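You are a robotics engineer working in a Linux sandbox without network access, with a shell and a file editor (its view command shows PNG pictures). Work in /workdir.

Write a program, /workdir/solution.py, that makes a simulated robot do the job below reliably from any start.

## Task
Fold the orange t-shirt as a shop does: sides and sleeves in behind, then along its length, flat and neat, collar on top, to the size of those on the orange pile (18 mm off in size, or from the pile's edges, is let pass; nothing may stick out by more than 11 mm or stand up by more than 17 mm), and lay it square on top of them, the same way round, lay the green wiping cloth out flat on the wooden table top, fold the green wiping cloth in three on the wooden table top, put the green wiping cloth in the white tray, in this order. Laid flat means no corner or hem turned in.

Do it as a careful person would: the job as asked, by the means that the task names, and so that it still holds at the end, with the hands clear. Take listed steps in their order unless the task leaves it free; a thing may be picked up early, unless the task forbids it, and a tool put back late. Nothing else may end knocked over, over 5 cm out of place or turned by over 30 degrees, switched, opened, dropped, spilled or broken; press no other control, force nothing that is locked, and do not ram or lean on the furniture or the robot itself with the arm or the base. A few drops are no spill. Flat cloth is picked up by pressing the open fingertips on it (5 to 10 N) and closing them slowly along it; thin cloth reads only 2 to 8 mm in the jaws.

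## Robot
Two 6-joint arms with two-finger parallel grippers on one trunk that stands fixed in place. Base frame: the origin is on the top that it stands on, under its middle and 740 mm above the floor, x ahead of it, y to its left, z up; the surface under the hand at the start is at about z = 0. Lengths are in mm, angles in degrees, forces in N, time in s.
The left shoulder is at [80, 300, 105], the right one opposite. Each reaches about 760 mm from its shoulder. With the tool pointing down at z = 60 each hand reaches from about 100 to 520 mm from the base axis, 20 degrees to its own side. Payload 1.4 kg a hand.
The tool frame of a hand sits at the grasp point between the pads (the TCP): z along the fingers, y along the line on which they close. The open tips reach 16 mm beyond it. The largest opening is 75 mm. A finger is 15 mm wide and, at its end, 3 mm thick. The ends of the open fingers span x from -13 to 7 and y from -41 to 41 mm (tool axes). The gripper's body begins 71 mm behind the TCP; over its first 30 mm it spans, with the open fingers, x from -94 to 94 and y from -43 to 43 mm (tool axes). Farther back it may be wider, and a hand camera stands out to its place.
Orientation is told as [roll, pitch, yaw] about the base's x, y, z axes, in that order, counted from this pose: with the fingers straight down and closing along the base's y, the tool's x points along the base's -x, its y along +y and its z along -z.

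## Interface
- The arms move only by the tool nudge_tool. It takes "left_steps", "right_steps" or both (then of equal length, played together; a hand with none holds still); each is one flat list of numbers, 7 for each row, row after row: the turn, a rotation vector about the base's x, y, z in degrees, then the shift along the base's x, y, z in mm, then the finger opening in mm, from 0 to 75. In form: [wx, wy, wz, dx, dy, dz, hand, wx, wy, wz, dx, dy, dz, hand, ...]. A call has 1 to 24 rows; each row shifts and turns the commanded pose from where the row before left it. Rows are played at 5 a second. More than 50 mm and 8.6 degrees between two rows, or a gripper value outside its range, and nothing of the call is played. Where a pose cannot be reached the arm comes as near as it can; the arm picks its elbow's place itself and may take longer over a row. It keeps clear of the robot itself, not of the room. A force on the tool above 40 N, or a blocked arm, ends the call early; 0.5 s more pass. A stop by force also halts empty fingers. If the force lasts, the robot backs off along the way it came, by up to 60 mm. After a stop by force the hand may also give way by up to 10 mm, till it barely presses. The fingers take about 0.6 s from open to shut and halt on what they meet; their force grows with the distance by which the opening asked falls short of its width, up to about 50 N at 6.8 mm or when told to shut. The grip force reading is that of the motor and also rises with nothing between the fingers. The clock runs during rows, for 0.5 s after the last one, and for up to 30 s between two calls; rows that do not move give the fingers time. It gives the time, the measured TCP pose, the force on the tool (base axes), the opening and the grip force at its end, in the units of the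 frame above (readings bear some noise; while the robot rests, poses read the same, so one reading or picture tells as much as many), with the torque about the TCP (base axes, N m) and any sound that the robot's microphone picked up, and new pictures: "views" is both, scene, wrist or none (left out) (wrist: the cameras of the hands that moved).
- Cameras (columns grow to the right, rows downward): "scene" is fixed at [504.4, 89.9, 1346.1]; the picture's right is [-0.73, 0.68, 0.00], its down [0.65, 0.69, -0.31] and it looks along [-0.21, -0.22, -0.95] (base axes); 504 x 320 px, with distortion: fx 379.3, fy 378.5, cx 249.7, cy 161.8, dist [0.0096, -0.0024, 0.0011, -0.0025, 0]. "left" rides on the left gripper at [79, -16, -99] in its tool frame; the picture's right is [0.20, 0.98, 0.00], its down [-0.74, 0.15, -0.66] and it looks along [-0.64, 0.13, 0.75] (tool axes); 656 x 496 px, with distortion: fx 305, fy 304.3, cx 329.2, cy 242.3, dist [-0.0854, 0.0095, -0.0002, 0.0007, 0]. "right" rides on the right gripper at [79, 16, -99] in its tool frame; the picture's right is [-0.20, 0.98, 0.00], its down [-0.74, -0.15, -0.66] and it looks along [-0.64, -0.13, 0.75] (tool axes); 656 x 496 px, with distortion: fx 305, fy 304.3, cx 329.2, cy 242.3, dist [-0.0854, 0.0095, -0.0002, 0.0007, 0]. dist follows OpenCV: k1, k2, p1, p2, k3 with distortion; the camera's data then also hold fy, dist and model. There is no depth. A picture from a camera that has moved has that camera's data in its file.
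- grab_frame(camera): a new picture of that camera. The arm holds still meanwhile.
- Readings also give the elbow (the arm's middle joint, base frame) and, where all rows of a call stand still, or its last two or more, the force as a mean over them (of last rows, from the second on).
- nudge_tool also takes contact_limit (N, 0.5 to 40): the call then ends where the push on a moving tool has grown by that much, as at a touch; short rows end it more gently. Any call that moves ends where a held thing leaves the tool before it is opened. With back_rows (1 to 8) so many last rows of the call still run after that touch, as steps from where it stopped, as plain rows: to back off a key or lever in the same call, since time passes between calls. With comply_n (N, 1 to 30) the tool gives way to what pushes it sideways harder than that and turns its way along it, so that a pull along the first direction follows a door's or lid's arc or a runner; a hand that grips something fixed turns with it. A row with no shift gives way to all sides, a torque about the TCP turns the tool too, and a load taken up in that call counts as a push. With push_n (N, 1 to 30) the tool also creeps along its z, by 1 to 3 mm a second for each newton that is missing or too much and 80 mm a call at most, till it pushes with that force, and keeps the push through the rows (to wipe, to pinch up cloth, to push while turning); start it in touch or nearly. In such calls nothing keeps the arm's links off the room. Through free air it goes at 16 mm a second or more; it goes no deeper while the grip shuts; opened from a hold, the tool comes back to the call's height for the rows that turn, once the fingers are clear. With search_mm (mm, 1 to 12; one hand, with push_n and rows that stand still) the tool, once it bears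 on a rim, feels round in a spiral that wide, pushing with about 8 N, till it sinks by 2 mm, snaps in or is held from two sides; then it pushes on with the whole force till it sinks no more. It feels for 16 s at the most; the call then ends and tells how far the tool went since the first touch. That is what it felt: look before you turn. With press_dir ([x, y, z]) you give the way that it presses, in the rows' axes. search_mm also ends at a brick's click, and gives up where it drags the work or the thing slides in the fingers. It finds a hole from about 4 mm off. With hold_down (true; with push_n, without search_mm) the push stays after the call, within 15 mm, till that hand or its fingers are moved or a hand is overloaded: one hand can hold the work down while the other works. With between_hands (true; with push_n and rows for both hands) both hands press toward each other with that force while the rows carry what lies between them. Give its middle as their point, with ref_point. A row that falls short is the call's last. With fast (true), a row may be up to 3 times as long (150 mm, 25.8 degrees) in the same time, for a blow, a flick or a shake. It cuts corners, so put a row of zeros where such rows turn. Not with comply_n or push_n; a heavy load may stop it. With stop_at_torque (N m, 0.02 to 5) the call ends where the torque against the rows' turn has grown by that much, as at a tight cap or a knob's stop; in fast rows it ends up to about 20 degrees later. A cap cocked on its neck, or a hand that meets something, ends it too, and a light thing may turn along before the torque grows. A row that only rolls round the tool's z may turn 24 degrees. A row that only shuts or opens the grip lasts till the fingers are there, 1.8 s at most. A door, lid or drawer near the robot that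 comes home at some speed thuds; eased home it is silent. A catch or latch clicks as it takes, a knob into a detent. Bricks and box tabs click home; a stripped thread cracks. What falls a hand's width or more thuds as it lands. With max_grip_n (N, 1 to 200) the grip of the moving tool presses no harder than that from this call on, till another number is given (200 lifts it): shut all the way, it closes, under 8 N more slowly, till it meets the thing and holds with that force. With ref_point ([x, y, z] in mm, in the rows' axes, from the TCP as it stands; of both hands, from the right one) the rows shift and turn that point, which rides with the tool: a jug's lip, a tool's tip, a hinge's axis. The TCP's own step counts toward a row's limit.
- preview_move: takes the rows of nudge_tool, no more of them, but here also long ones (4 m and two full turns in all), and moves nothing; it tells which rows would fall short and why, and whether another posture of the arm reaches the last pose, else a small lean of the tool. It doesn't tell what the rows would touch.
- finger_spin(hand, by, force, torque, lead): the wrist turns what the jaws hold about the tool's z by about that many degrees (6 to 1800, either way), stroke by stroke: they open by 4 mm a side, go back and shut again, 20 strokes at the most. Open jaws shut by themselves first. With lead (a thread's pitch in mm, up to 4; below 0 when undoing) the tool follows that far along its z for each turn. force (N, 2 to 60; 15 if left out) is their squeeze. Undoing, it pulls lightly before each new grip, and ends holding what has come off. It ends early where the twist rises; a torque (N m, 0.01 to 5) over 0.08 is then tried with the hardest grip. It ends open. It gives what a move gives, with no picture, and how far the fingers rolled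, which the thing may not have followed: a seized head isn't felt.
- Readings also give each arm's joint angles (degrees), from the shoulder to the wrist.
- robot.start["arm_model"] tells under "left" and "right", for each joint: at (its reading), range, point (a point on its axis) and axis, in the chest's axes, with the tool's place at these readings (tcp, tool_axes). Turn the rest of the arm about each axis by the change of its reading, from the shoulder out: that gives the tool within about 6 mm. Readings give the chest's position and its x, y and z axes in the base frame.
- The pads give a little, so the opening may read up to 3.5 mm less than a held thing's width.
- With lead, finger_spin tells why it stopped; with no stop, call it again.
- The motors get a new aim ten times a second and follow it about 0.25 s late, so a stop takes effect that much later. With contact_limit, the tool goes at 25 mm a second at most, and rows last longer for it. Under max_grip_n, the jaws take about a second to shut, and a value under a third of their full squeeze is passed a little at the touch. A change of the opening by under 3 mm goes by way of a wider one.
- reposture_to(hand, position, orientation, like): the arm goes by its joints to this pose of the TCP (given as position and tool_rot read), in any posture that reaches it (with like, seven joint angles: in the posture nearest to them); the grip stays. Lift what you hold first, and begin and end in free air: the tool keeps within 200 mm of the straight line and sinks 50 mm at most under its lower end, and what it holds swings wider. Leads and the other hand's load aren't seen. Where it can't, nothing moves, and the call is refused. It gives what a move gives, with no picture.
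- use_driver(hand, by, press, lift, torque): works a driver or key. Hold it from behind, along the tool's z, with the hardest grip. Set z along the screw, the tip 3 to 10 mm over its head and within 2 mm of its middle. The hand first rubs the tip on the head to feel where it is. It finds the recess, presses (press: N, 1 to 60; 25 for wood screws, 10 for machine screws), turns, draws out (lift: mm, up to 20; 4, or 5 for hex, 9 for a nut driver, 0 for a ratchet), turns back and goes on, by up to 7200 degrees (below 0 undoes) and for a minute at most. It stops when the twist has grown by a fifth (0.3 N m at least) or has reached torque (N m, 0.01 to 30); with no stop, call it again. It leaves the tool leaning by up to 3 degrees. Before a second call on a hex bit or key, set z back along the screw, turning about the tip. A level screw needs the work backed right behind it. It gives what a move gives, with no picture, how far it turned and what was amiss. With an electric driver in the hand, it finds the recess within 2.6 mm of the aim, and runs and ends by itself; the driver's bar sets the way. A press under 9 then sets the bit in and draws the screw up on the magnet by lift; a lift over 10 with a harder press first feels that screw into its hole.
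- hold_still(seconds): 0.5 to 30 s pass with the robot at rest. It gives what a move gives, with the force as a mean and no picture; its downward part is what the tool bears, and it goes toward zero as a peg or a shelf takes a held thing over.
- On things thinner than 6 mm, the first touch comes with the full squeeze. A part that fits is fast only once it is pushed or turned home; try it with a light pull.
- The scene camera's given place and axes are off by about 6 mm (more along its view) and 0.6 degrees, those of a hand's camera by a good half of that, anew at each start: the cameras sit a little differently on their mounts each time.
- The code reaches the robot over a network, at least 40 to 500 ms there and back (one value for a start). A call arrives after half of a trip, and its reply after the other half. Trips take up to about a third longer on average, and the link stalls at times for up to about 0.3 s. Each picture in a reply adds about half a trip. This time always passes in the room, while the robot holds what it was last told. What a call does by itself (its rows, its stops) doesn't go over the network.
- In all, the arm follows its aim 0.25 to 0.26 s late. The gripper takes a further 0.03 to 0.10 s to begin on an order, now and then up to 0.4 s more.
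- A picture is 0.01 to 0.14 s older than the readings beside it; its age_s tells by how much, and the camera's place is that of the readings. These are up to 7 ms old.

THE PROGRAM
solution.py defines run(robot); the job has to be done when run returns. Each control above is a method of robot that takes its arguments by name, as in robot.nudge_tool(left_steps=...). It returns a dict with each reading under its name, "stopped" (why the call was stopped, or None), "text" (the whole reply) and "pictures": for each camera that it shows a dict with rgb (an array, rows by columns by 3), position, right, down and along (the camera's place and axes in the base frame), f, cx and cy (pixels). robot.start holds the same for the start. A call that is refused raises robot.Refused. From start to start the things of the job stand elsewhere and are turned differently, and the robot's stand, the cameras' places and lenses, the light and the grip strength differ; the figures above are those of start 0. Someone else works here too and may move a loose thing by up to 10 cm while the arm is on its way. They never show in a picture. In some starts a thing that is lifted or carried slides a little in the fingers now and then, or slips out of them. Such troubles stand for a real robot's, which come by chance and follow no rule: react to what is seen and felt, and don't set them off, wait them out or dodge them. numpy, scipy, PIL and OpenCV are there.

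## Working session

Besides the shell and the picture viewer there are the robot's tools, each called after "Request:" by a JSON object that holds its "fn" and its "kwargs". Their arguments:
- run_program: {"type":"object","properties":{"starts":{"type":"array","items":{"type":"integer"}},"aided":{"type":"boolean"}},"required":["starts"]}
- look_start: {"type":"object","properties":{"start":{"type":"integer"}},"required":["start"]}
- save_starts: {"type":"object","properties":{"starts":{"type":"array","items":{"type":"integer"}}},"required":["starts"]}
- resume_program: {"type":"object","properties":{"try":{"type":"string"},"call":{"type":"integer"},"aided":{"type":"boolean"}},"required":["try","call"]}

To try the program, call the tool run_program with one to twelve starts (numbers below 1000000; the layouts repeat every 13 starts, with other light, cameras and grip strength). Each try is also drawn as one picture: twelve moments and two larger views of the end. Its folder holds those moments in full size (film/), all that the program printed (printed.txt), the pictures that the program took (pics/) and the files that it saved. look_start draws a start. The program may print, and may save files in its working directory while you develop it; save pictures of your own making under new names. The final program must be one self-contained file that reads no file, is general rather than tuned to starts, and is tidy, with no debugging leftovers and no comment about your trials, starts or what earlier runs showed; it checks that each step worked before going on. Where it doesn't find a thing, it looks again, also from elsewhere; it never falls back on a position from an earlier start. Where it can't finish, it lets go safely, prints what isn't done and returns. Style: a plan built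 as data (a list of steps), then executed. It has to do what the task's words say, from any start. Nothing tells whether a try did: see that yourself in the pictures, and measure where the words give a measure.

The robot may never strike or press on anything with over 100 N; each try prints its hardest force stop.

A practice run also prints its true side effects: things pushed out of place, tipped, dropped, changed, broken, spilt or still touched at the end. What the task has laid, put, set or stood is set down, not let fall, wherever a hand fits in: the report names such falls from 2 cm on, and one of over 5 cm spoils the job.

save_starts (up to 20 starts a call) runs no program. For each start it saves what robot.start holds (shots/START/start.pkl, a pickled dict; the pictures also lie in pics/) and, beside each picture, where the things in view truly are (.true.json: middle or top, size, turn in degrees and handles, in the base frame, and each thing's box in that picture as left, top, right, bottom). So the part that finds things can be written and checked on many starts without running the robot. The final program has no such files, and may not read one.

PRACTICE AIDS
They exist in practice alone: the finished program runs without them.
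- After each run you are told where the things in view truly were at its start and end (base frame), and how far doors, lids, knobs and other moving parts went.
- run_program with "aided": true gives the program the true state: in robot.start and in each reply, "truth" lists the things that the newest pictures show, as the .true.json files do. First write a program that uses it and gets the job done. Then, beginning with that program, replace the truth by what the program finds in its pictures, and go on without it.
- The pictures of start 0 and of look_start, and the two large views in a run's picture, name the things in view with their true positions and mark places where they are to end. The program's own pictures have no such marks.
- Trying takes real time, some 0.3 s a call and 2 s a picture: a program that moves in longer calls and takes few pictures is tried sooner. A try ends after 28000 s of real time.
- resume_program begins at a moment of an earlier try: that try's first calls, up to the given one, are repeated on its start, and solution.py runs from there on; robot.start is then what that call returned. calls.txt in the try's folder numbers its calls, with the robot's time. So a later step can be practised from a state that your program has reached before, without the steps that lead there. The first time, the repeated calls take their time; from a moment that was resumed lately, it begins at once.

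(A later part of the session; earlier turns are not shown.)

View /workdir/v/a.png

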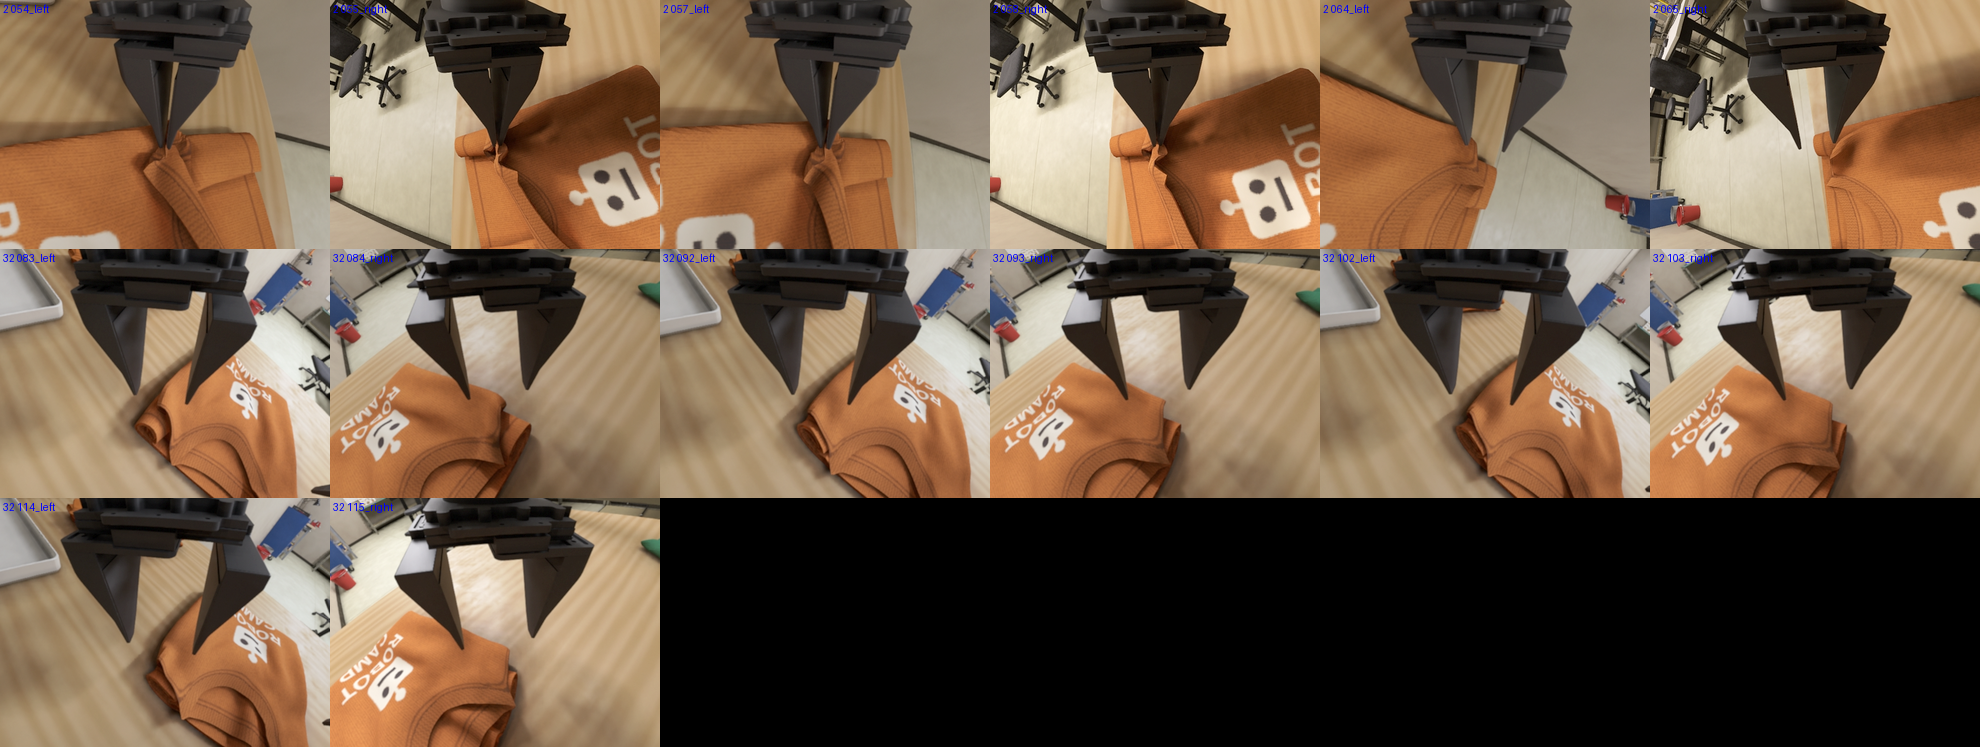

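```bash
cd /workdir; wc src/*.py; cat src/c_rig.py
```

```text
   165    913   7174 src/a_kin.py
    61    356   3043 src/b_cam.py
   252   1496  13020 src/c_rig.py
   332   2203  18362 src/d_see.py
   102    469   6525 src/dev.py
    21     59   1784 src/e10.py
    24     94   1624 src/e11.py
    74    249   4830 src/e12.py
    15     56   1292 src/e13.py
    15     43    905 src/e14.py
    15     37    888 src/e15.py
     9     14    342 src/e16.py
    17     39    831 src/e17.py
    10     31    548 src/e18.py
    56    170   3593 src/e2.py
    40    113   2375 src/e3.py
    40    119   2799 src/e4.py
    69    228   4659 src/e5.py
    47    134   3207 src/e6.py
    12     29    771 src/e7.py
    67    278   5613 src/e8.py
    15     31    904 src/e9.py
   393   2453  19303 src/e_hand.py
   286   1980  14739 src/f_shirt.py
   447   3310  25003 src/g_green.py
    67    354   2912 src/h_plan.py
    90    355   6540 src/x1.py
   101    412   6852 src/x2.py
  2842  16025 160438 total


# ------------------------------------------------------------------ motion

HULL = np.array([(x, y, z) for x in (-94, -44, 6) for y in (-48, 0, 48) for z in (-71, -101)]
                + [(x, y, z) for x in (60, 96) for y in (-36, 0, 36) for z in (-82, -120)], float)
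WALL_Y = 425.0


class Pose:
    def __init__(self, tip, tool, opening=None):
        self.tip, self.tool, self.opening = np.array(tip, float), np.array(tool, float), opening

    @property
    def tcp(self):
        return self.tip - self.tool @ TIP

    @property
    def hull(self):
        """Points on the gripper's body and camera."""
        return self.tcp + HULL @ self.tool.T

    def shifted(self, by, opening=None):
        return Pose(self.tip + by, self.tool, self.opening if opening is None else opening)

    def toward(self, other, share):
        spin = Rotation.from_rotvec(turn_between(self.tool, other.tool) * share, degrees=True).as_matrix()
        return Pose(self.tip + (other.tip - self.tip) * share, spin @ self.tool,
                    self.opening + (other.opening - self.opening) * share)


class Offsets:
    """How far the scene camera's map lies from each hand's readings, learnt from the hand cameras.

    A Gaussian process: both hands share the scene camera's error, and each adds its own.
    """

    MIDDLE = np.array([400.0, -200.0])

    def __init__(self):
        self.samples = []

    def add(self, side, xy, shift):
        self.samples.append((side, np.array(xy), np.array(shift)))

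    def covariance(self, side_a, a, side_b, b):
        linear = 0.018 ** 2 * ((a - self.MIDDLE) @ (b - self.MIDDLE))
        own = 5 ** 2 + linear + 3 ** 2 * math.exp(-np.sum((a - b) ** 2) / (2 * 150 ** 2))
        return 12 ** 2 + linear + (side_a == side_b) * own

    def at(self, side, xy):
        """The shift from reading to map there, and how unsure it is."""
        if not self.samples:
            return np.zeros(2), 18.0
        xy = np.array(xy[:2], float)
        known = np.array([[self.covariance(*a[:2], *b[:2]) for b in self.samples] for a in self.samples])
        link = np.array([self.covariance(side, xy, *a[:2]) for a in self.samples])
        weights = np.linalg.solve(known + 9 * np.eye(len(link)), link)
        doubt = max(self.covariance(side, xy, side, xy) - weights @ link, 0)
        return weights @ np.array([a[2] for a in self.samples]), math.sqrt(doubt + 25)

    def to_arm(self, side, xy):
        return np.array(xy[:2]) - self.at(side, xy)[0]


PARKED = {"left": 0.0, "right": -85.0}
PARKED_AHEAD = {"left": 0.0, "right": 35.0}
PARKED_RIGHT = {"left": -70.0, "right": -85.0}
LOOKOUTS = (("left", (400, 200)), ("right", (420, -230)), ("right", (230, -540)))


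class Rig:
    """Both arms: keeps the commanded poses and turns paths into rows."""

    def __init__(self, robot):
        self.robot, self.reply = robot, dict(robot.start)
        self.arms = {side: Arm(side, robot.start) for side in SIDES}
        self.aim = {side: self.read(side) for side in SIDES}
        self.adrift = set()
        self.offsets = Offsets()
        self.obstacles = {}
        self.scene = None
        self.mounts = {side: [] for side in SIDES}
        for side in SIDES:
            self.calibrate(side, Picture(robot.start["pictures"][side]))

    def read(self, side):
        tool = Rotation.from_euler("xyz", self.reply[side + "_tool_rot"], degrees=True).as_matrix() @ FINGERS_DOWN
        tip = np.array(self.reply[side + "_position"]) + tool @ TIP
        return Pose(tip, tool, float(np.clip(self.reply[side + "_grip_width"], 0, 75)))

    def feasible(self, side, pose):
        """The nearest pose that the arm reaches; by the wall, the wrist leans away from it."""
        for lean in range(0, 41, 4):
            near = Pose(*self.arms[side].nearest(pose.tip, turn([1, 0, 0], lean) @ pose.tool), pose.opening)
            if near.tip[1] < 250 or max(self.skeleton(side, near)[:, 1].max() + 30, near.hull[:, 1].max()) < WALL_Y:
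                break
        return near

    def rows_along(self, paths, speed, grip_speed):
        """One pose a row for each hand; the hands pass their waypoints together."""
        def between(starts, goals, shift, spin, opening):
            count = max(max(np.linalg.norm(goal.tcp - starts[side].tcp) / shift, abs(goal.opening - starts[side].opening) / opening,
                            np.linalg.norm(turn_between(starts[side].tool, goal.tool)) / spin, 1) for side, goal in goals.items())
            count = math.ceil(count - 1e-6)
            return [{side: starts[side].toward(goal, (n + 1) / count) for side, goal in goals.items()} for n in range(count)]

        last = {side: self.aim[side] for side in paths}
        rows = [last]
        for k in range(max(map(len, paths.values()))):
            goals = {side: path[min(k, len(path) - 1)] for side, path in paths.items()}
            goals = {side: Pose(goal.tip, goal.tool, last[side].opening if goal.opening is None else goal.opening)
                     for side, goal in goals.items()}
            for row in between(last, goals, min(speed / 5, 120), np.clip(speed / 25, 8, 20), grip_speed / 5):
                reached = {side: self.feasible(side, pose) for side, pose in row.items()}
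                rows += between(rows[-1], reached, 145, 25, 80)
            last = goals
        return {side: [row[side] for row in rows[1:]] for side in paths}

    def move(self, paths, speed=200.0, grip_speed=150.0, **options):
        """Plays the waypoints of one hand or both. Tells why it stopped early, else None."""
        rows, self.scene = self.rows_along(paths, speed, grip_speed), None
        count = len(next(iter(rows.values())))
        for first in range(0, count, 24):
            steps = {}
            for side in rows:
                poses = [self.aim[side]] + rows[side][first:first + 24]
                steps[side + "_steps"] = [[*turn_between(a.tool, b.tool), *(b.tcp - a.tcp), min(max(b.opening, 0), 75)]
                                          for a, b in zip(poses, poses[1:])]
                self.aim[side] = poses[-1]
            table = np.vstack(list(steps.values()))
            extra = dict(options)
            if np.linalg.norm(table[:, :3], axis=1).max() > 8.5 or np.linalg.norm(table[:, 3:6], axis=1).max() > 49.5:
                extra["fast"] = True
            self.reply = self.robot.nudge_tool(**{k: [float(v) for row in t for v in row] for k, t in steps.items()}, **extra)
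            short = [line for line in self.reply["text"].splitlines() if "out of reach" in line]
            if self.reply["stopped"] or short:
                for side in rows:
                    here = self.read(side)
                    self.aim[side] = Pose(here.tip, here.tool, self.aim[side].opening)
                self.adrift |= set(rows)
                return self.reply["stopped"] or short[0]
        return None

    def pose(self, side, xy, z, heading=None, opening=None, lean=0.0, roll=0.0):
        """A pose with the fingers as steep as the arm allows, but leaning by at least `lean`."""
        arm, tip = self.arms[side], at_height(xy, z)
        heading = arm.outward(tip) if heading is None else heading
        return Pose(tip, tool_axes(heading, arm.easy_lean(tip, heading, roll, lean), roll), opening)

    def headroom(self, side, pose):
        """How far the gripper's body and camera are above the table and the obstacles, which are blocks with their heights."""
        hull = pose.hull
        xy, floor = hull[:, :2] + self.offsets.at(side, pose.tip)[0], np.zeros(len(hull))
        for block, top in self.obstacles.items():
            gap = (np.abs(block.frame.local(xy)) - [block.length / 2, block.width / 2]).max(axis=1)
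            floor = np.maximum(floor, top - 2.5 * np.maximum(gap - 6, 0))
        return (hull[:, 2] - floor).min()

    def tilted(self, side, xy, z, tool, opening=None):
        """A pose with the given axes, tilted as far as its reach demands and raised as far as obstacles do."""
        tip = at_height(xy, z)
        for share in (0.7, 1.0):
            pose = Pose(tip, self.arms[side].eased(tip, tool), opening)
            tip = tip + share * max(18 - self.headroom(side, pose), 0) * UP
        return Pose(tip, pose.tool, opening)

    def contact(self, side, xy):
        """What the tip's height reads when it touches the table; the arm sags as it stretches."""
        return 2 + 6 * (np.linalg.norm(np.asarray(xy)[:2] - self.arms[side].base[:2]) / 600) ** 2

    def droop(self, pose):
        """How a leaning hand hangs in the play of its joints, unseen by the readings: a turn in the tool's axes."""
        pull = np.cross(pose.tool[:, 2], -UP)
        return pose.tool.T @ unit(pull) * 3.5 * math.tanh(np.linalg.norm(pull) / 0.25)

    def pressing(self, side, pose, newtons, sideways=(0, 0)):
        return Pose(*self.arms[side].pushing(pose.tip, pose.tool, at_height(sideways, -newtons)), pose.opening)

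    def by_joints(self, side, start, goal, count):
        """Waypoints from one pose to another, straight in the joints, which keeps them within reach."""
        arm = self.arms[side]
        q0, q1 = arm.solve(start.tip, start.tool)[0], arm.solve(goal.tip, goal.tool)[0]
        return [Pose(*arm.frames(q0 + (q1 - q0) * (k + 1) / count)[2:], goal.opening) for k in range(count)]

    def travel(self, goals, **options):
        """Free moves from poses above the work to others."""
        count = 1
        for side, goal in goals.items():
            arm, start = self.arms[side], self.aim[side]
            swing = np.abs(arm.solve(goal.tip, goal.tool)[0] - arm.solve(start.tip, start.tool)[0]).max()
            count = max(count, math.ceil(np.linalg.norm(goal.tip - start.tip) / 80), math.ceil(swing / 16))
        paths = {side: self.by_joints(side, self.aim[side], goal, count) for side, goal in goals.items()}
        return self.move(paths, speed=600, grip_speed=400, **options)

    def park(self, headings=PARKED):
        """Draws the arms back from the table's middle, out of the scene camera's way."""
        goals = {side: self.pose(side, self.arms[side].base[:2] + 200 * along(heading), 200) for side, heading in headings.items()}
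        goals = {side: goal for side, goal in goals.items() if np.linalg.norm(goal.tip - self.aim[side].tip) > 1}
        if goals:
            self.travel(goals)
        for side in self.adrift & set(goals):
            goal = goals[side]
            joints = np.insert(self.arms[side].solve(goal.tip, goal.tool)[0], 2, 0.0)
            angles = Rotation.from_matrix(goal.tool @ FINGERS_DOWN).as_euler("xyz", degrees=True)
            self.reply = self.robot.reposture_to(hand=side, position=goal.tcp.tolist(), orientation=angles.tolist(),
                                                 like=joints.tolist())
            self.aim[side] = Pose(goal.tip, goal.tool, self.aim[side].opening)
            self.adrift.discard(side)

    def skeleton(self, side, pose):
        """Points along an arm's middle line, and across its gripper's body and camera."""
        arm = self.arms[side]
        joints, axes, _, _ = arm.frames(arm.solve(pose.tip, pose.tool)[0])
        motor = joints[4] - 45 * axes[4] * arm.mirror[1, 1]
        chain = [*joints[1:5], motor, joints[4], pose.tip - 70 * pose.tool[:, 2]]
        chain += [pose.tcp + pose.tool @ corner for corner in ((55, 0, -100), (-22, 0, -95))]
        return np.vstack([np.linspace(a, b, 6) for a, b in zip(chain, chain[1:])])

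    def calibrate(self, side, picture):
        """Corrects a hand camera's place by what its pictures so far show of the open fingers."""
        hand, errors = self.read(side), self.mounts[side]
        error = picture.mount_error(hand) if hand.opening > 20 and len(errors) < 9 else None
        if error is not None:
            errors.append(error)
        if errors:
            picture.position = picture.position + hand.tool @ np.median(errors, axis=0)

    def look(self, name):
        """A camera's picture; that of the scene is kept till an arm moves."""
        if name == "scene" and self.scene:
            return self.scene
        picture = Picture(self.robot.grab_frame(camera=name)["pictures"][name])
        if name in SIDES:
            self.calibrate(name, picture)
            picture.hide_gripper(self.read(name))
        else:
            self.scene = picture
            for side in SIDES:
                picture.hide_arm(self.skeleton(side, self.read(side)))
            report(self, picture)  #dev
        return picture

    def views(self, parking):
        """Pictures of the table: from the scene camera with the arms here and there, then from the hands held high."""
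        for headings in [parking] + [other for other in (PARKED, PARKED_AHEAD, PARKED_RIGHT) if other is not parking]:
            self.park(headings)
            yield self.look("scene")
        for side, xy in LOOKOUTS:
            self.park()
            self.travel({side: self.pose(side, xy, 300, lean=30)})
            yield self.look(side)
```

```bash
cd /workdir; cat src/e_hand.py
```

```text
# ---------------------------------------------------------------- handling

HOVER = 42.0
HELD = 0.6
HANDED = {"left": 1, "right": -1}
FREE_TABLE = np.array([380.0, -230.0])
G = {}  #dev


class Setback(Exception):
    """A step did not work out; it may be tried again."""


def check(condition, otherwise):
    if not condition:
        raise Setback(otherwise)


def ease(t):
    return (1 - math.cos(math.pi * t)) / 2


def seek(rig, finder, what, parking=PARKED):
    """What `finder` makes of the first view in which it finds the thing."""
    for picture in rig.views(parking):
        found = finder(picture)
        if found is not None:
            return found
        log("not found", what)  #dev
    raise Setback(what + " is not in sight")


def edge_near(points, xy, normal):
    """The point next to xy on the edge that faces `normal`; None if the points show no edge there."""
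    frame = Frame(xy, normal)
    local = frame.local(points)
    near = local[(np.abs(local[:, 1]) < 14) & (np.abs(local[:, 0]) < 30), 0]
    return frame.place(np.median(near), 0) if len(near) >= 5 else None


class Touch(NamedTuple):
    """How to pinch a kind of cloth.

    The outer finger starts `outside` the edge. The hand rolls, by up to `scoop` degrees, so that the inner finger is `thickness`
    above the outer one. It presses down with `force`, and inward with `lead` against the outer finger's friction. A good hold
    reads `least` or more.
    """

    outside: float
    thickness: float
    scoop: float
    force: float = 6.0
    lead: float = 0.0
    least: float = HELD


class Grip:
    """A pinch: the inner finger rests `bite` inside an edge point, and the outer one comes to it against `normal`."""

    def __init__(self, edge, normal, bite, heading, touch):
        self.edge, self.normal, self.bite, self.heading, self.touch = np.array(edge), normal, bite, heading, touch
        self.planned, self.view, self.within = self.edge, np.zeros(2), 260.0
        self.pose, self.shift, self.least_lean = None, None, 0

    @property
    def span(self):
        return min(self.bite + self.touch.outside, 74)

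    @property
    def jaws(self):
        """Where the jaws meet, on the map."""
        return self.edge - self.bite * along(self.normal)

    def deepen(self):
        self.bite += 4

    def locate(self, sighting, patch):
        """The edge point as a close look shows it, if it does."""
        return edge_near(sighting.cast(patch.level)[0], self.edge, self.normal)


class SideGrip(Grip):
    """A grip on the edge of an oblong that lies on that hand's side; the hand is turned by `skew` from the oblong's heading."""

    def __init__(self, patch, frame, u, side, bite, touch, skew=0.0):
        sign = HANDED[side]
        self.outward = frame.heading + 90 * sign
        super().__init__(frame.place(u, sign * side_of(patch, frame, u, sign)), self.outward + skew, bite, frame.heading + skew, touch)

    def locate(self, sighting, patch):
        return edge_near(sighting.cast(patch.level)[0], self.edge, self.outward)


class CornerGrip(SideGrip):
    """A side grip that lies `back` from the oblong's near end, which is at u; the hand looks at it from nearer that end."""

    def __init__(self, patch, frame, u, side, back, bite, touch, skew=0.0):
        super().__init__(patch, frame, u + max(back, 45), side, bite, touch, skew)
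        self.ahead, self.back = frame.axes[0], back
        self.planned = self.edge = self.edge - max(45 - back, 0) * self.ahead
        self.view, self.within = -max(back - 25, 0) * self.ahead, 160.0

    def locate(self, sighting, patch):
        points = sighting.cast(patch.level)[0]
        edge = edge_near(points, self.edge + 12 * self.ahead, self.outward)
        if edge is None:
            return None
        end = edge_near(points, edge - 24 * along(self.outward) - (self.back + 12) * self.ahead, heading_of(-self.ahead))
        return edge + (-12 if end is None else (end - edge) @ self.ahead + self.back) * self.ahead


class MiddleGrip(Grip):
    """A grip with both fingers on the cloth."""

    def locate(self, sighting, patch):
        return self.edge


class TipGrip(Grip):
    """A grip on a tip that points toward `pointing`: the inner finger rests as near it as leaves `margin` of cloth all round."""

    def __init__(self, patch, xy, pointing, normal, heading, touch, margin):
        super().__init__(xy, normal, 0.0, heading, touch)
        self.tip, self.pointing, self.margin = xy, pointing, margin
        self.edge = self.place_on(patch)

    def deepen(self):
        self.tip, self.margin = self.tip - 7 * along(self.pointing), self.margin + 5

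    def place_on(self, patch):
        near = patch.points[np.linalg.norm(patch.points - self.tip + 20 * along(self.pointing), axis=1) < G["radius"]]
        if len(near) < 30:
            return None
        depth = -patch.distance(near)
        if G["side"]:
            depth = np.minimum(depth + G["side"], self.margin - patch.distance(near + self.margin * along(self.normal)))
        near = near[depth >= min(self.margin, depth.max() - 1)]
        reach = near @ along(self.pointing) - 0.3 * np.abs((near - self.tip) @ along(self.pointing + 90))
        spot, steps = near[reach > reach.max() - 1.5].mean(axis=0), np.arange(12.0, 61)
        self.bite = steps[np.argmax((patch.distance(spot + np.outer(steps, along(self.normal))) > 0) | (steps == 60))]
        return spot + self.bite * along(self.normal)

    def locate(self, sighting, patch):
        seen = sighting.close_up(patch, self.tip)
        return seen and self.place_on(seen)


def sight(rig, side, colour):
    hand = rig.read(side)
    return Sighting(rig.look(side), colour, hand, *rig.offsets.at(side, hand.tip), 0.6 * rig.contact(side, hand.tip), rig.droop(hand))


def learn(rig, side, sighting):
    """Keeps what a sighting tells of the map, unless it fits badly or is so far off that the thing must have moved."""
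    expected, doubt = rig.offsets.at(side, sighting.pivot)
    log("reg", side, sighting.pivot, "pred", expected, round(doubt), sighting.error, round(sighting.fit, 2))  #dev
    if sighting.fit > 0.6 and np.linalg.norm(sighting.shift - expected) < 3 * doubt:
        rig.offsets.add(side, sighting.pivot[:2] + sighting.shift, sighting.shift)


def carry(rig, paths, **options):
    """Moves hands that hold cloth, and makes sure that they still do."""
    stop = rig.move(paths, **options)
    show(rig, "carry", paths)  #dev
    check(stop is None, stop)
    check(all(rig.read(side).opening > HELD for side in paths), "the cloth slipped from the fingers")


def settle(rig, goals, ahead):
    """Corrects the hands for what their readings lag behind the goals, along the direction `ahead`."""
    way = at_height(along(ahead), 0)
    for _ in range(2):
        lag = {side: np.clip((rig.read(side).tip - goal.tip) @ way, -15, 15) for side, goal in goals.items()}
        if max(map(abs, lag.values())) > 2.5:
            rig.move({side: [rig.aim[side].shifted(-lag[side] * way)] for side in goals}, speed=80)
            show(rig, "settled", goals)  #dev


def pinching_tilt(rig, side, grip):
    """The least lean and roll with which a hand reaches a grip, and their margin. For thin cloth it does not roll."""
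    arm, xy = rig.arms[side], rig.offsets.to_arm(side, grip.jaws)
    rolls = range(0, 46, 5) if grip.touch.scoop >= 10 else [0]
    best, most = None, -math.inf
    for lean, roll in sorted(((lean, roll) for lean in range(grip.least_lean, 52, 3) for roll in rolls), key=lambda tilt: math.hypot(*tilt)):
        tool, shut = (rolled(grip, lean, angle) for angle in (roll, max(roll, grip.touch.scoop)))
        room = min(min(margin, 119 - abs(q[5])) for q, margin in (arm.solve(at_height(xy, HOVER + 8), tool), arm.solve(at_height(xy, 5), shut)))
        if room > most:
            room = min(room, rig.headroom(side, Pose(at_height(xy, 0), shut)) - 3)
        if room > most:
            best, most = (lean, roll), room
        if most > 5:
            break
    return best, most


def rolled(grip, lean, roll):
    """The hand's axes for a grip, rolled so that the inner finger rises."""
    return tool_axes(grip.heading, lean, -np.sign(along(grip.heading + 90) @ along(grip.normal)) * roll)


def pinch(rig, patch, grips, sure=True):
    """Takes hold of a cloth with one hand or both; a hand that catches too little tries again, deeper and rolled otherwise."""
    for thicker in (-1.5, 3, -1.5, None):
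        close_on(rig, patch, grips, sure)
        grips = {side: grip for side, grip in grips.items() if rig.read(side).opening < (grip.touch.least if thicker else HELD)}
        if not grips:
            return
        log("MISS", list(grips))  #dev
        let_go(rig, {side: grip.normal for side, grip in grips.items()}, 22, 8)
        for grip in grips.values():
            grip.deepen()
            grip.touch = grip.touch._replace(thickness=grip.touch.thickness + (thicker or 0))
    raise Setback("the fingers shut on nothing")


def close_on(rig, patch, grips, sure):
    """Looks at each grip's place from close by, presses and shuts the fingers there, and leaves that pose in the grip."""
    for side, grip in grips.items():
        grip.shift = rig.offsets.at(side, grip.jaws)[0]
    tilts = {side: pinching_tilt(rig, side, grip)[0] for side, grip in grips.items()}

    def pose(side, share=0.0, height=0.0):
        grip, (lean, least) = grips[side], tilts[side]
        opening = grip.span * (1 - share)
        roll = min(math.degrees(math.asin(np.clip(grip.touch.thickness / max(opening, 1), 0, 1))), grip.touch.scoop)
        tool = rolled(grip, lean, max(roll, least))
        xy = grip.jaws - grip.shift + opening / 2 * np.linalg.norm(tool[:2, 1]) * along(grip.normal)
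        return Pose(at_height(xy, rig.contact(side, xy) + height + abs(tool[2, 1]) * opening / 2), tool, opening)

    def pressed(side, share, effort=1.0):
        grip = grips[side]
        lead = -grip.touch.lead * min(4 * share, 1) * along(grip.normal)
        return rig.pressing(side, pose(side, share).shifted(-lag[side]), effort * grip.touch.force, lead)

    stop = rig.travel({side: pose(side, 0, HOVER).shifted(at_height(grip.view, 0)) for side, grip in grips.items()})
    show(rig, "above", grips)  #dev
    check(stop is None, stop)
    for side, grip in grips.items():
        sighting = sight(rig, side, patch.colour)
        align(patch, [sighting], grip.within)
        if sure:
            learn(rig, side, sighting)
        edge = grip.locate(sighting, patch)
        log("edge", side, type(grip).__name__, grip.edge, edge, "bite", grip.bite, "head", round(grip.heading), "tilt", tilts[side], "normal", round(grip.normal), "fit", round(sighting.fit, 2), sighting.error)  #dev
        check(edge is not None or sighting.fit > 0.6, "the cloth is not where it was seen")
        grip.edge, grip.shift = grip.edge if edge is None else edge, sighting.shift
    rig.move({side: [pose(side, 0, 28), pose(side, 0, 14)] for side in grips})
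    lag = {side: np.clip(rig.read(side).tip - rig.aim[side].tip, -12, 12) * [1, 1, 0] for side in grips}
    shares = {side: np.linspace(0, 1, math.ceil(grip.span / 5) + 1)[1:] for side, grip in grips.items()}
    for _ in range(2):
        stop = rig.move({side: [pressed(side, 0, effort) for effort in (0, 0.15, 0.45, 0.8)] for side in grips})
        show(rig, "press", grips); [wrist(rig, s, "press") for s in grips if SEE]  #dev
        stop = stop or rig.move({side: [pressed(side, share) for share in shares[side]] for side in grips}, speed=400)
        show(rig, "shut", grips); [wrist(rig, s, "shut") for s in grips if SEE]  #dev
        if stop is None:
            break
        rig.move({side: [pose(side, 0, 14).shifted(-lag[side])] for side in grips})
    for side, grip in grips.items():
        grip.pose = pose(side, 1)
    rig.move({side: [grip.pose.shifted(8 * UP)] for side, grip in grips.items()})
    show(rig, "held", grips)  #dev


def let_go(rig, ways, opening=22.0, slide=30.0):
    """Opens each hand, its lower finger staying put, and draws it away: first level toward the heading given, then up."""
    def path(side):
        start, way = rig.aim[side], at_height(along(ways[side]), 0)
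        rise = abs(start.tool[2, 1]) * opening / 2
        return [start.shifted(way + rise * UP, opening), start.shifted(slide * way + (rise + 2) * UP, opening),
                start.shifted((slide + 6) * way + 55 * UP, opening)]

    if rig.move({side: path(side) for side in ways}, grip_speed=60, speed=120):
        rig.move({side: path(side) for side in ways}, grip_speed=60, speed=120)
    show(rig, "free", ways)  #dev


def put_down(rig):
    """Lowers whatever the hands hold to the free part of the table, lets go, and raises the hands."""
    shut = [side for side in SIDES if rig.aim[side].opening < 5]
    holding = [side for side in shut if rig.read(side).opening > HELD]
    if holding:
        middle = np.mean([rig.aim[side].tip for side in shut], axis=0)
        way = FREE_TABLE - middle[:2] if middle[1] > -60 else np.zeros(2)
        if way.any():
            for shift in (0 * way, way):
                rig.move({side: [rig.tilted(side, rig.aim[side].tip[:2] + shift, 340, rig.aim[side].tool)] for side in shut})
        rig.move({side: [rig.tilted(side, rig.aim[side].tip[:2], 20, rig.aim[side].tool)] for side in holding})
        let_go(rig, {side: 90 * HANDED[side] for side in holding})
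    low = [side for side in SIDES if rig.aim[side].tip[2] < 120]
    if low:
        rig.move({side: [rig.tilted(side, rig.aim[side].tip[:2], 125, rig.aim[side].tool, 22)] for side in low})


def slide(rig, side, stations, speed):
    """Presses shut fingertips on a cloth and draws it over the table, through stations of a map point and a heading."""
    spots = [(rig.offsets.to_arm(side, xy), heading) for xy, heading in stations]
    poses = [rig.tilted(side, xy, rig.contact(side, xy), tool_axes(heading), 0) for xy, heading in spots]
    stop = rig.travel({side: poses[0].shifted(55 * UP)})
    stop = stop or rig.move({side: [poses[0]] + [rig.pressing(side, pose, 5.0) for pose in poses] + [poses[-1].shifted(55 * UP)]}, speed=speed)
    show(rig, "slid", [side])  #dev
    check(stop is None, stop)


def held_tool(side, heading, spin=0.0, tilt=0.0):
    """A hand on a side edge, turned about the upright by `spin` and leaning outward by `tilt`."""
    return turn(at_height(along(heading), 0), -HANDED[side] * tilt) @ tool_axes(heading + spin)


def pitched(tool, heading, degrees):
    """The axes with the fingertips swung toward a heading."""
    return turn(at_height(along(heading + 90), 0), -degrees) @ tool


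class Berth:
    """Where a folded cloth is to lie: on a block at the height `top`, `aside` from its middle. The grippers keep above `rim`."""

    def __init__(self, block, top, rim, aside):
        self.block, self.top, self.rim, self.aside, self.shifts = block, top, rim, aside, {}

    def pose(self, rig, side, u, v, z, tool):
        """A pose whose place and axes are given in the block's frame."""
        xy, tool = self.block.frame.place(u + self.aside[0], v + self.aside[1]), turn(UP, self.block.frame.heading) @ tool
        shift = rig.offsets.at(side, xy)[0] + self.shifts.get(side, 0)
        return rig.tilted(side, xy - shift, self.top + z + rig.contact(side, xy), tool, 0)

    def survey(self, rig, u, vs):
        """Each of the hands in `vs` looks at a corner of the block from just above it."""
        high, low = ({side: self.pose(rig, side, u, v, z, tool_axes(0)).shifted(0, 60) for side, v in vs.items()}
                     for z in (90, self.rim - self.top + 18))
        stop = rig.travel(high) or rig.move({side: [pose] for side, pose in low.items()})
        show(rig, "survey")  #dev
        check(stop is None, stop)
        sightings = {side: sight(rig, side, self.block.colour) for side in vs}
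        rig.move({side: [pose] for side, pose in high.items()}, speed=400)
        shifts = {}
        for side, sighting in sightings.items():
            align(self.block, [sighting], 160, np.full(3, 1e-3))
            if sighting.fit > 0.5:
                shifts[side] = sighting.shift - rig.offsets.at(side, sighting.pivot)[0]
            log("block", side, self.block.pose, "gp", rig.offsets.at(side, sighting.pivot)[0], sighting.error, round(sighting.fit, 2), [(t["centre"], t["yaw"]) for t in rig.reply.get("truth", []) if t["name"].startswith(("folded", "white"))])  #dev
        check(shifts, "the place for the cloth is not where it was seen")
        mean = np.mean(list(shifts.values()), axis=0)
        self.shifts = {side: (shifts.get(side, mean) + mean) / 2 for side in SIDES}


def hand_over(rig, grips, frame, length, berth, drag, drop, tools, tension=6.0):
    """Lifts a folded cloth by its near end till it hangs, sets its far end on the berth and draws it out from there.

    `tools` are the axes that the hands take on the way, in the cloth's frame.
    """
    local = {side: frame.local(grip.jaws + grip.planned - grip.edge) + [0, tension * HANDED[side]] for side, grip in grips.items()}
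    hang = length / 2 - np.mean([at[0] for at in local.values()])
    log("jaws", local, "hang", round(hang))  #dev

    def lifted(side, share, z):
        start = grips[side].pose
        xy = start.tip[:2] + [0.6 * hang * share ** 2, tension * HANDED[side]] @ frame.axes
        return rig.tilted(side, xy, z, start.toward(Pose(start.tip, turn(UP, frame.heading) @ tools[side], 0), share).tool, 0)

    def laid(side, ahead, z):
        return berth.pose(rig, side, local[side][0] + ahead, local[side][1], z, tools[side])

    def reached(pose):
        return rig.arms["right"].solve(pose.tip, pose.tool)[1] > 4

    carry(rig, {side: [lifted(side, share, 15 + share * hang) for share in (0.12, 0.3, 0.5, 0.75, 1)]
                + [lifted(side, 1, berth.rim + hang + 25)] for side in grips}, speed=170)
    snap(rig, "hang"); [wrist(rig, s, "hang") for s in grips if SEE]  #dev
    rig.obstacles[berth.block] = berth.rim
    while drag > -20 and not reached(laid("right", hang + drag, hang + 10)):
        drag -= 4
    log("drag", drag)  #dev
    carry(rig, {side: [laid(side, hang + drag - 8, hang + berth.rim - berth.top + 20), laid(side, hang + drag, hang + 10)]
                for side in grips}, speed=170)
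    snap(rig, "over", z=berth.top) if SEE else None  #dev
    path = [*np.linspace((hang + min(drag - 18, -4), hang - 14), (40, drop + 20), 7), (14, drop + 5), (0, drop)]
    carry(rig, {side: [laid(side, ahead, z) for ahead, z in path] for side in grips}, speed=130)
    settle(rig, {side: laid(side, 0, drop) for side in grips}, berth.block.frame.heading)
    snap(rig, "laid", z=berth.top); [wrist(rig, s, "laid") for s in grips if SEE]  #dev


def pat(rig, side, poses, force):
    """Presses the fingertips straight down at each of the poses in turn."""
    path = []
    for pose in poses:
        above = pose.shifted(75 * UP)
        path += [above, above, pose.shifted(22 * UP)] + [rig.pressing(side, pose, force * share) for share in (0, 0.4, 1, 1, 0.3)]
        path += [pose.shifted(12 * UP), above, above]
    stop = rig.travel({side: path[0]}) or rig.move({side: path[1:]}, speed=350)
    show(rig, "patted", [side])  #dev
    check(stop is None, stop)
```

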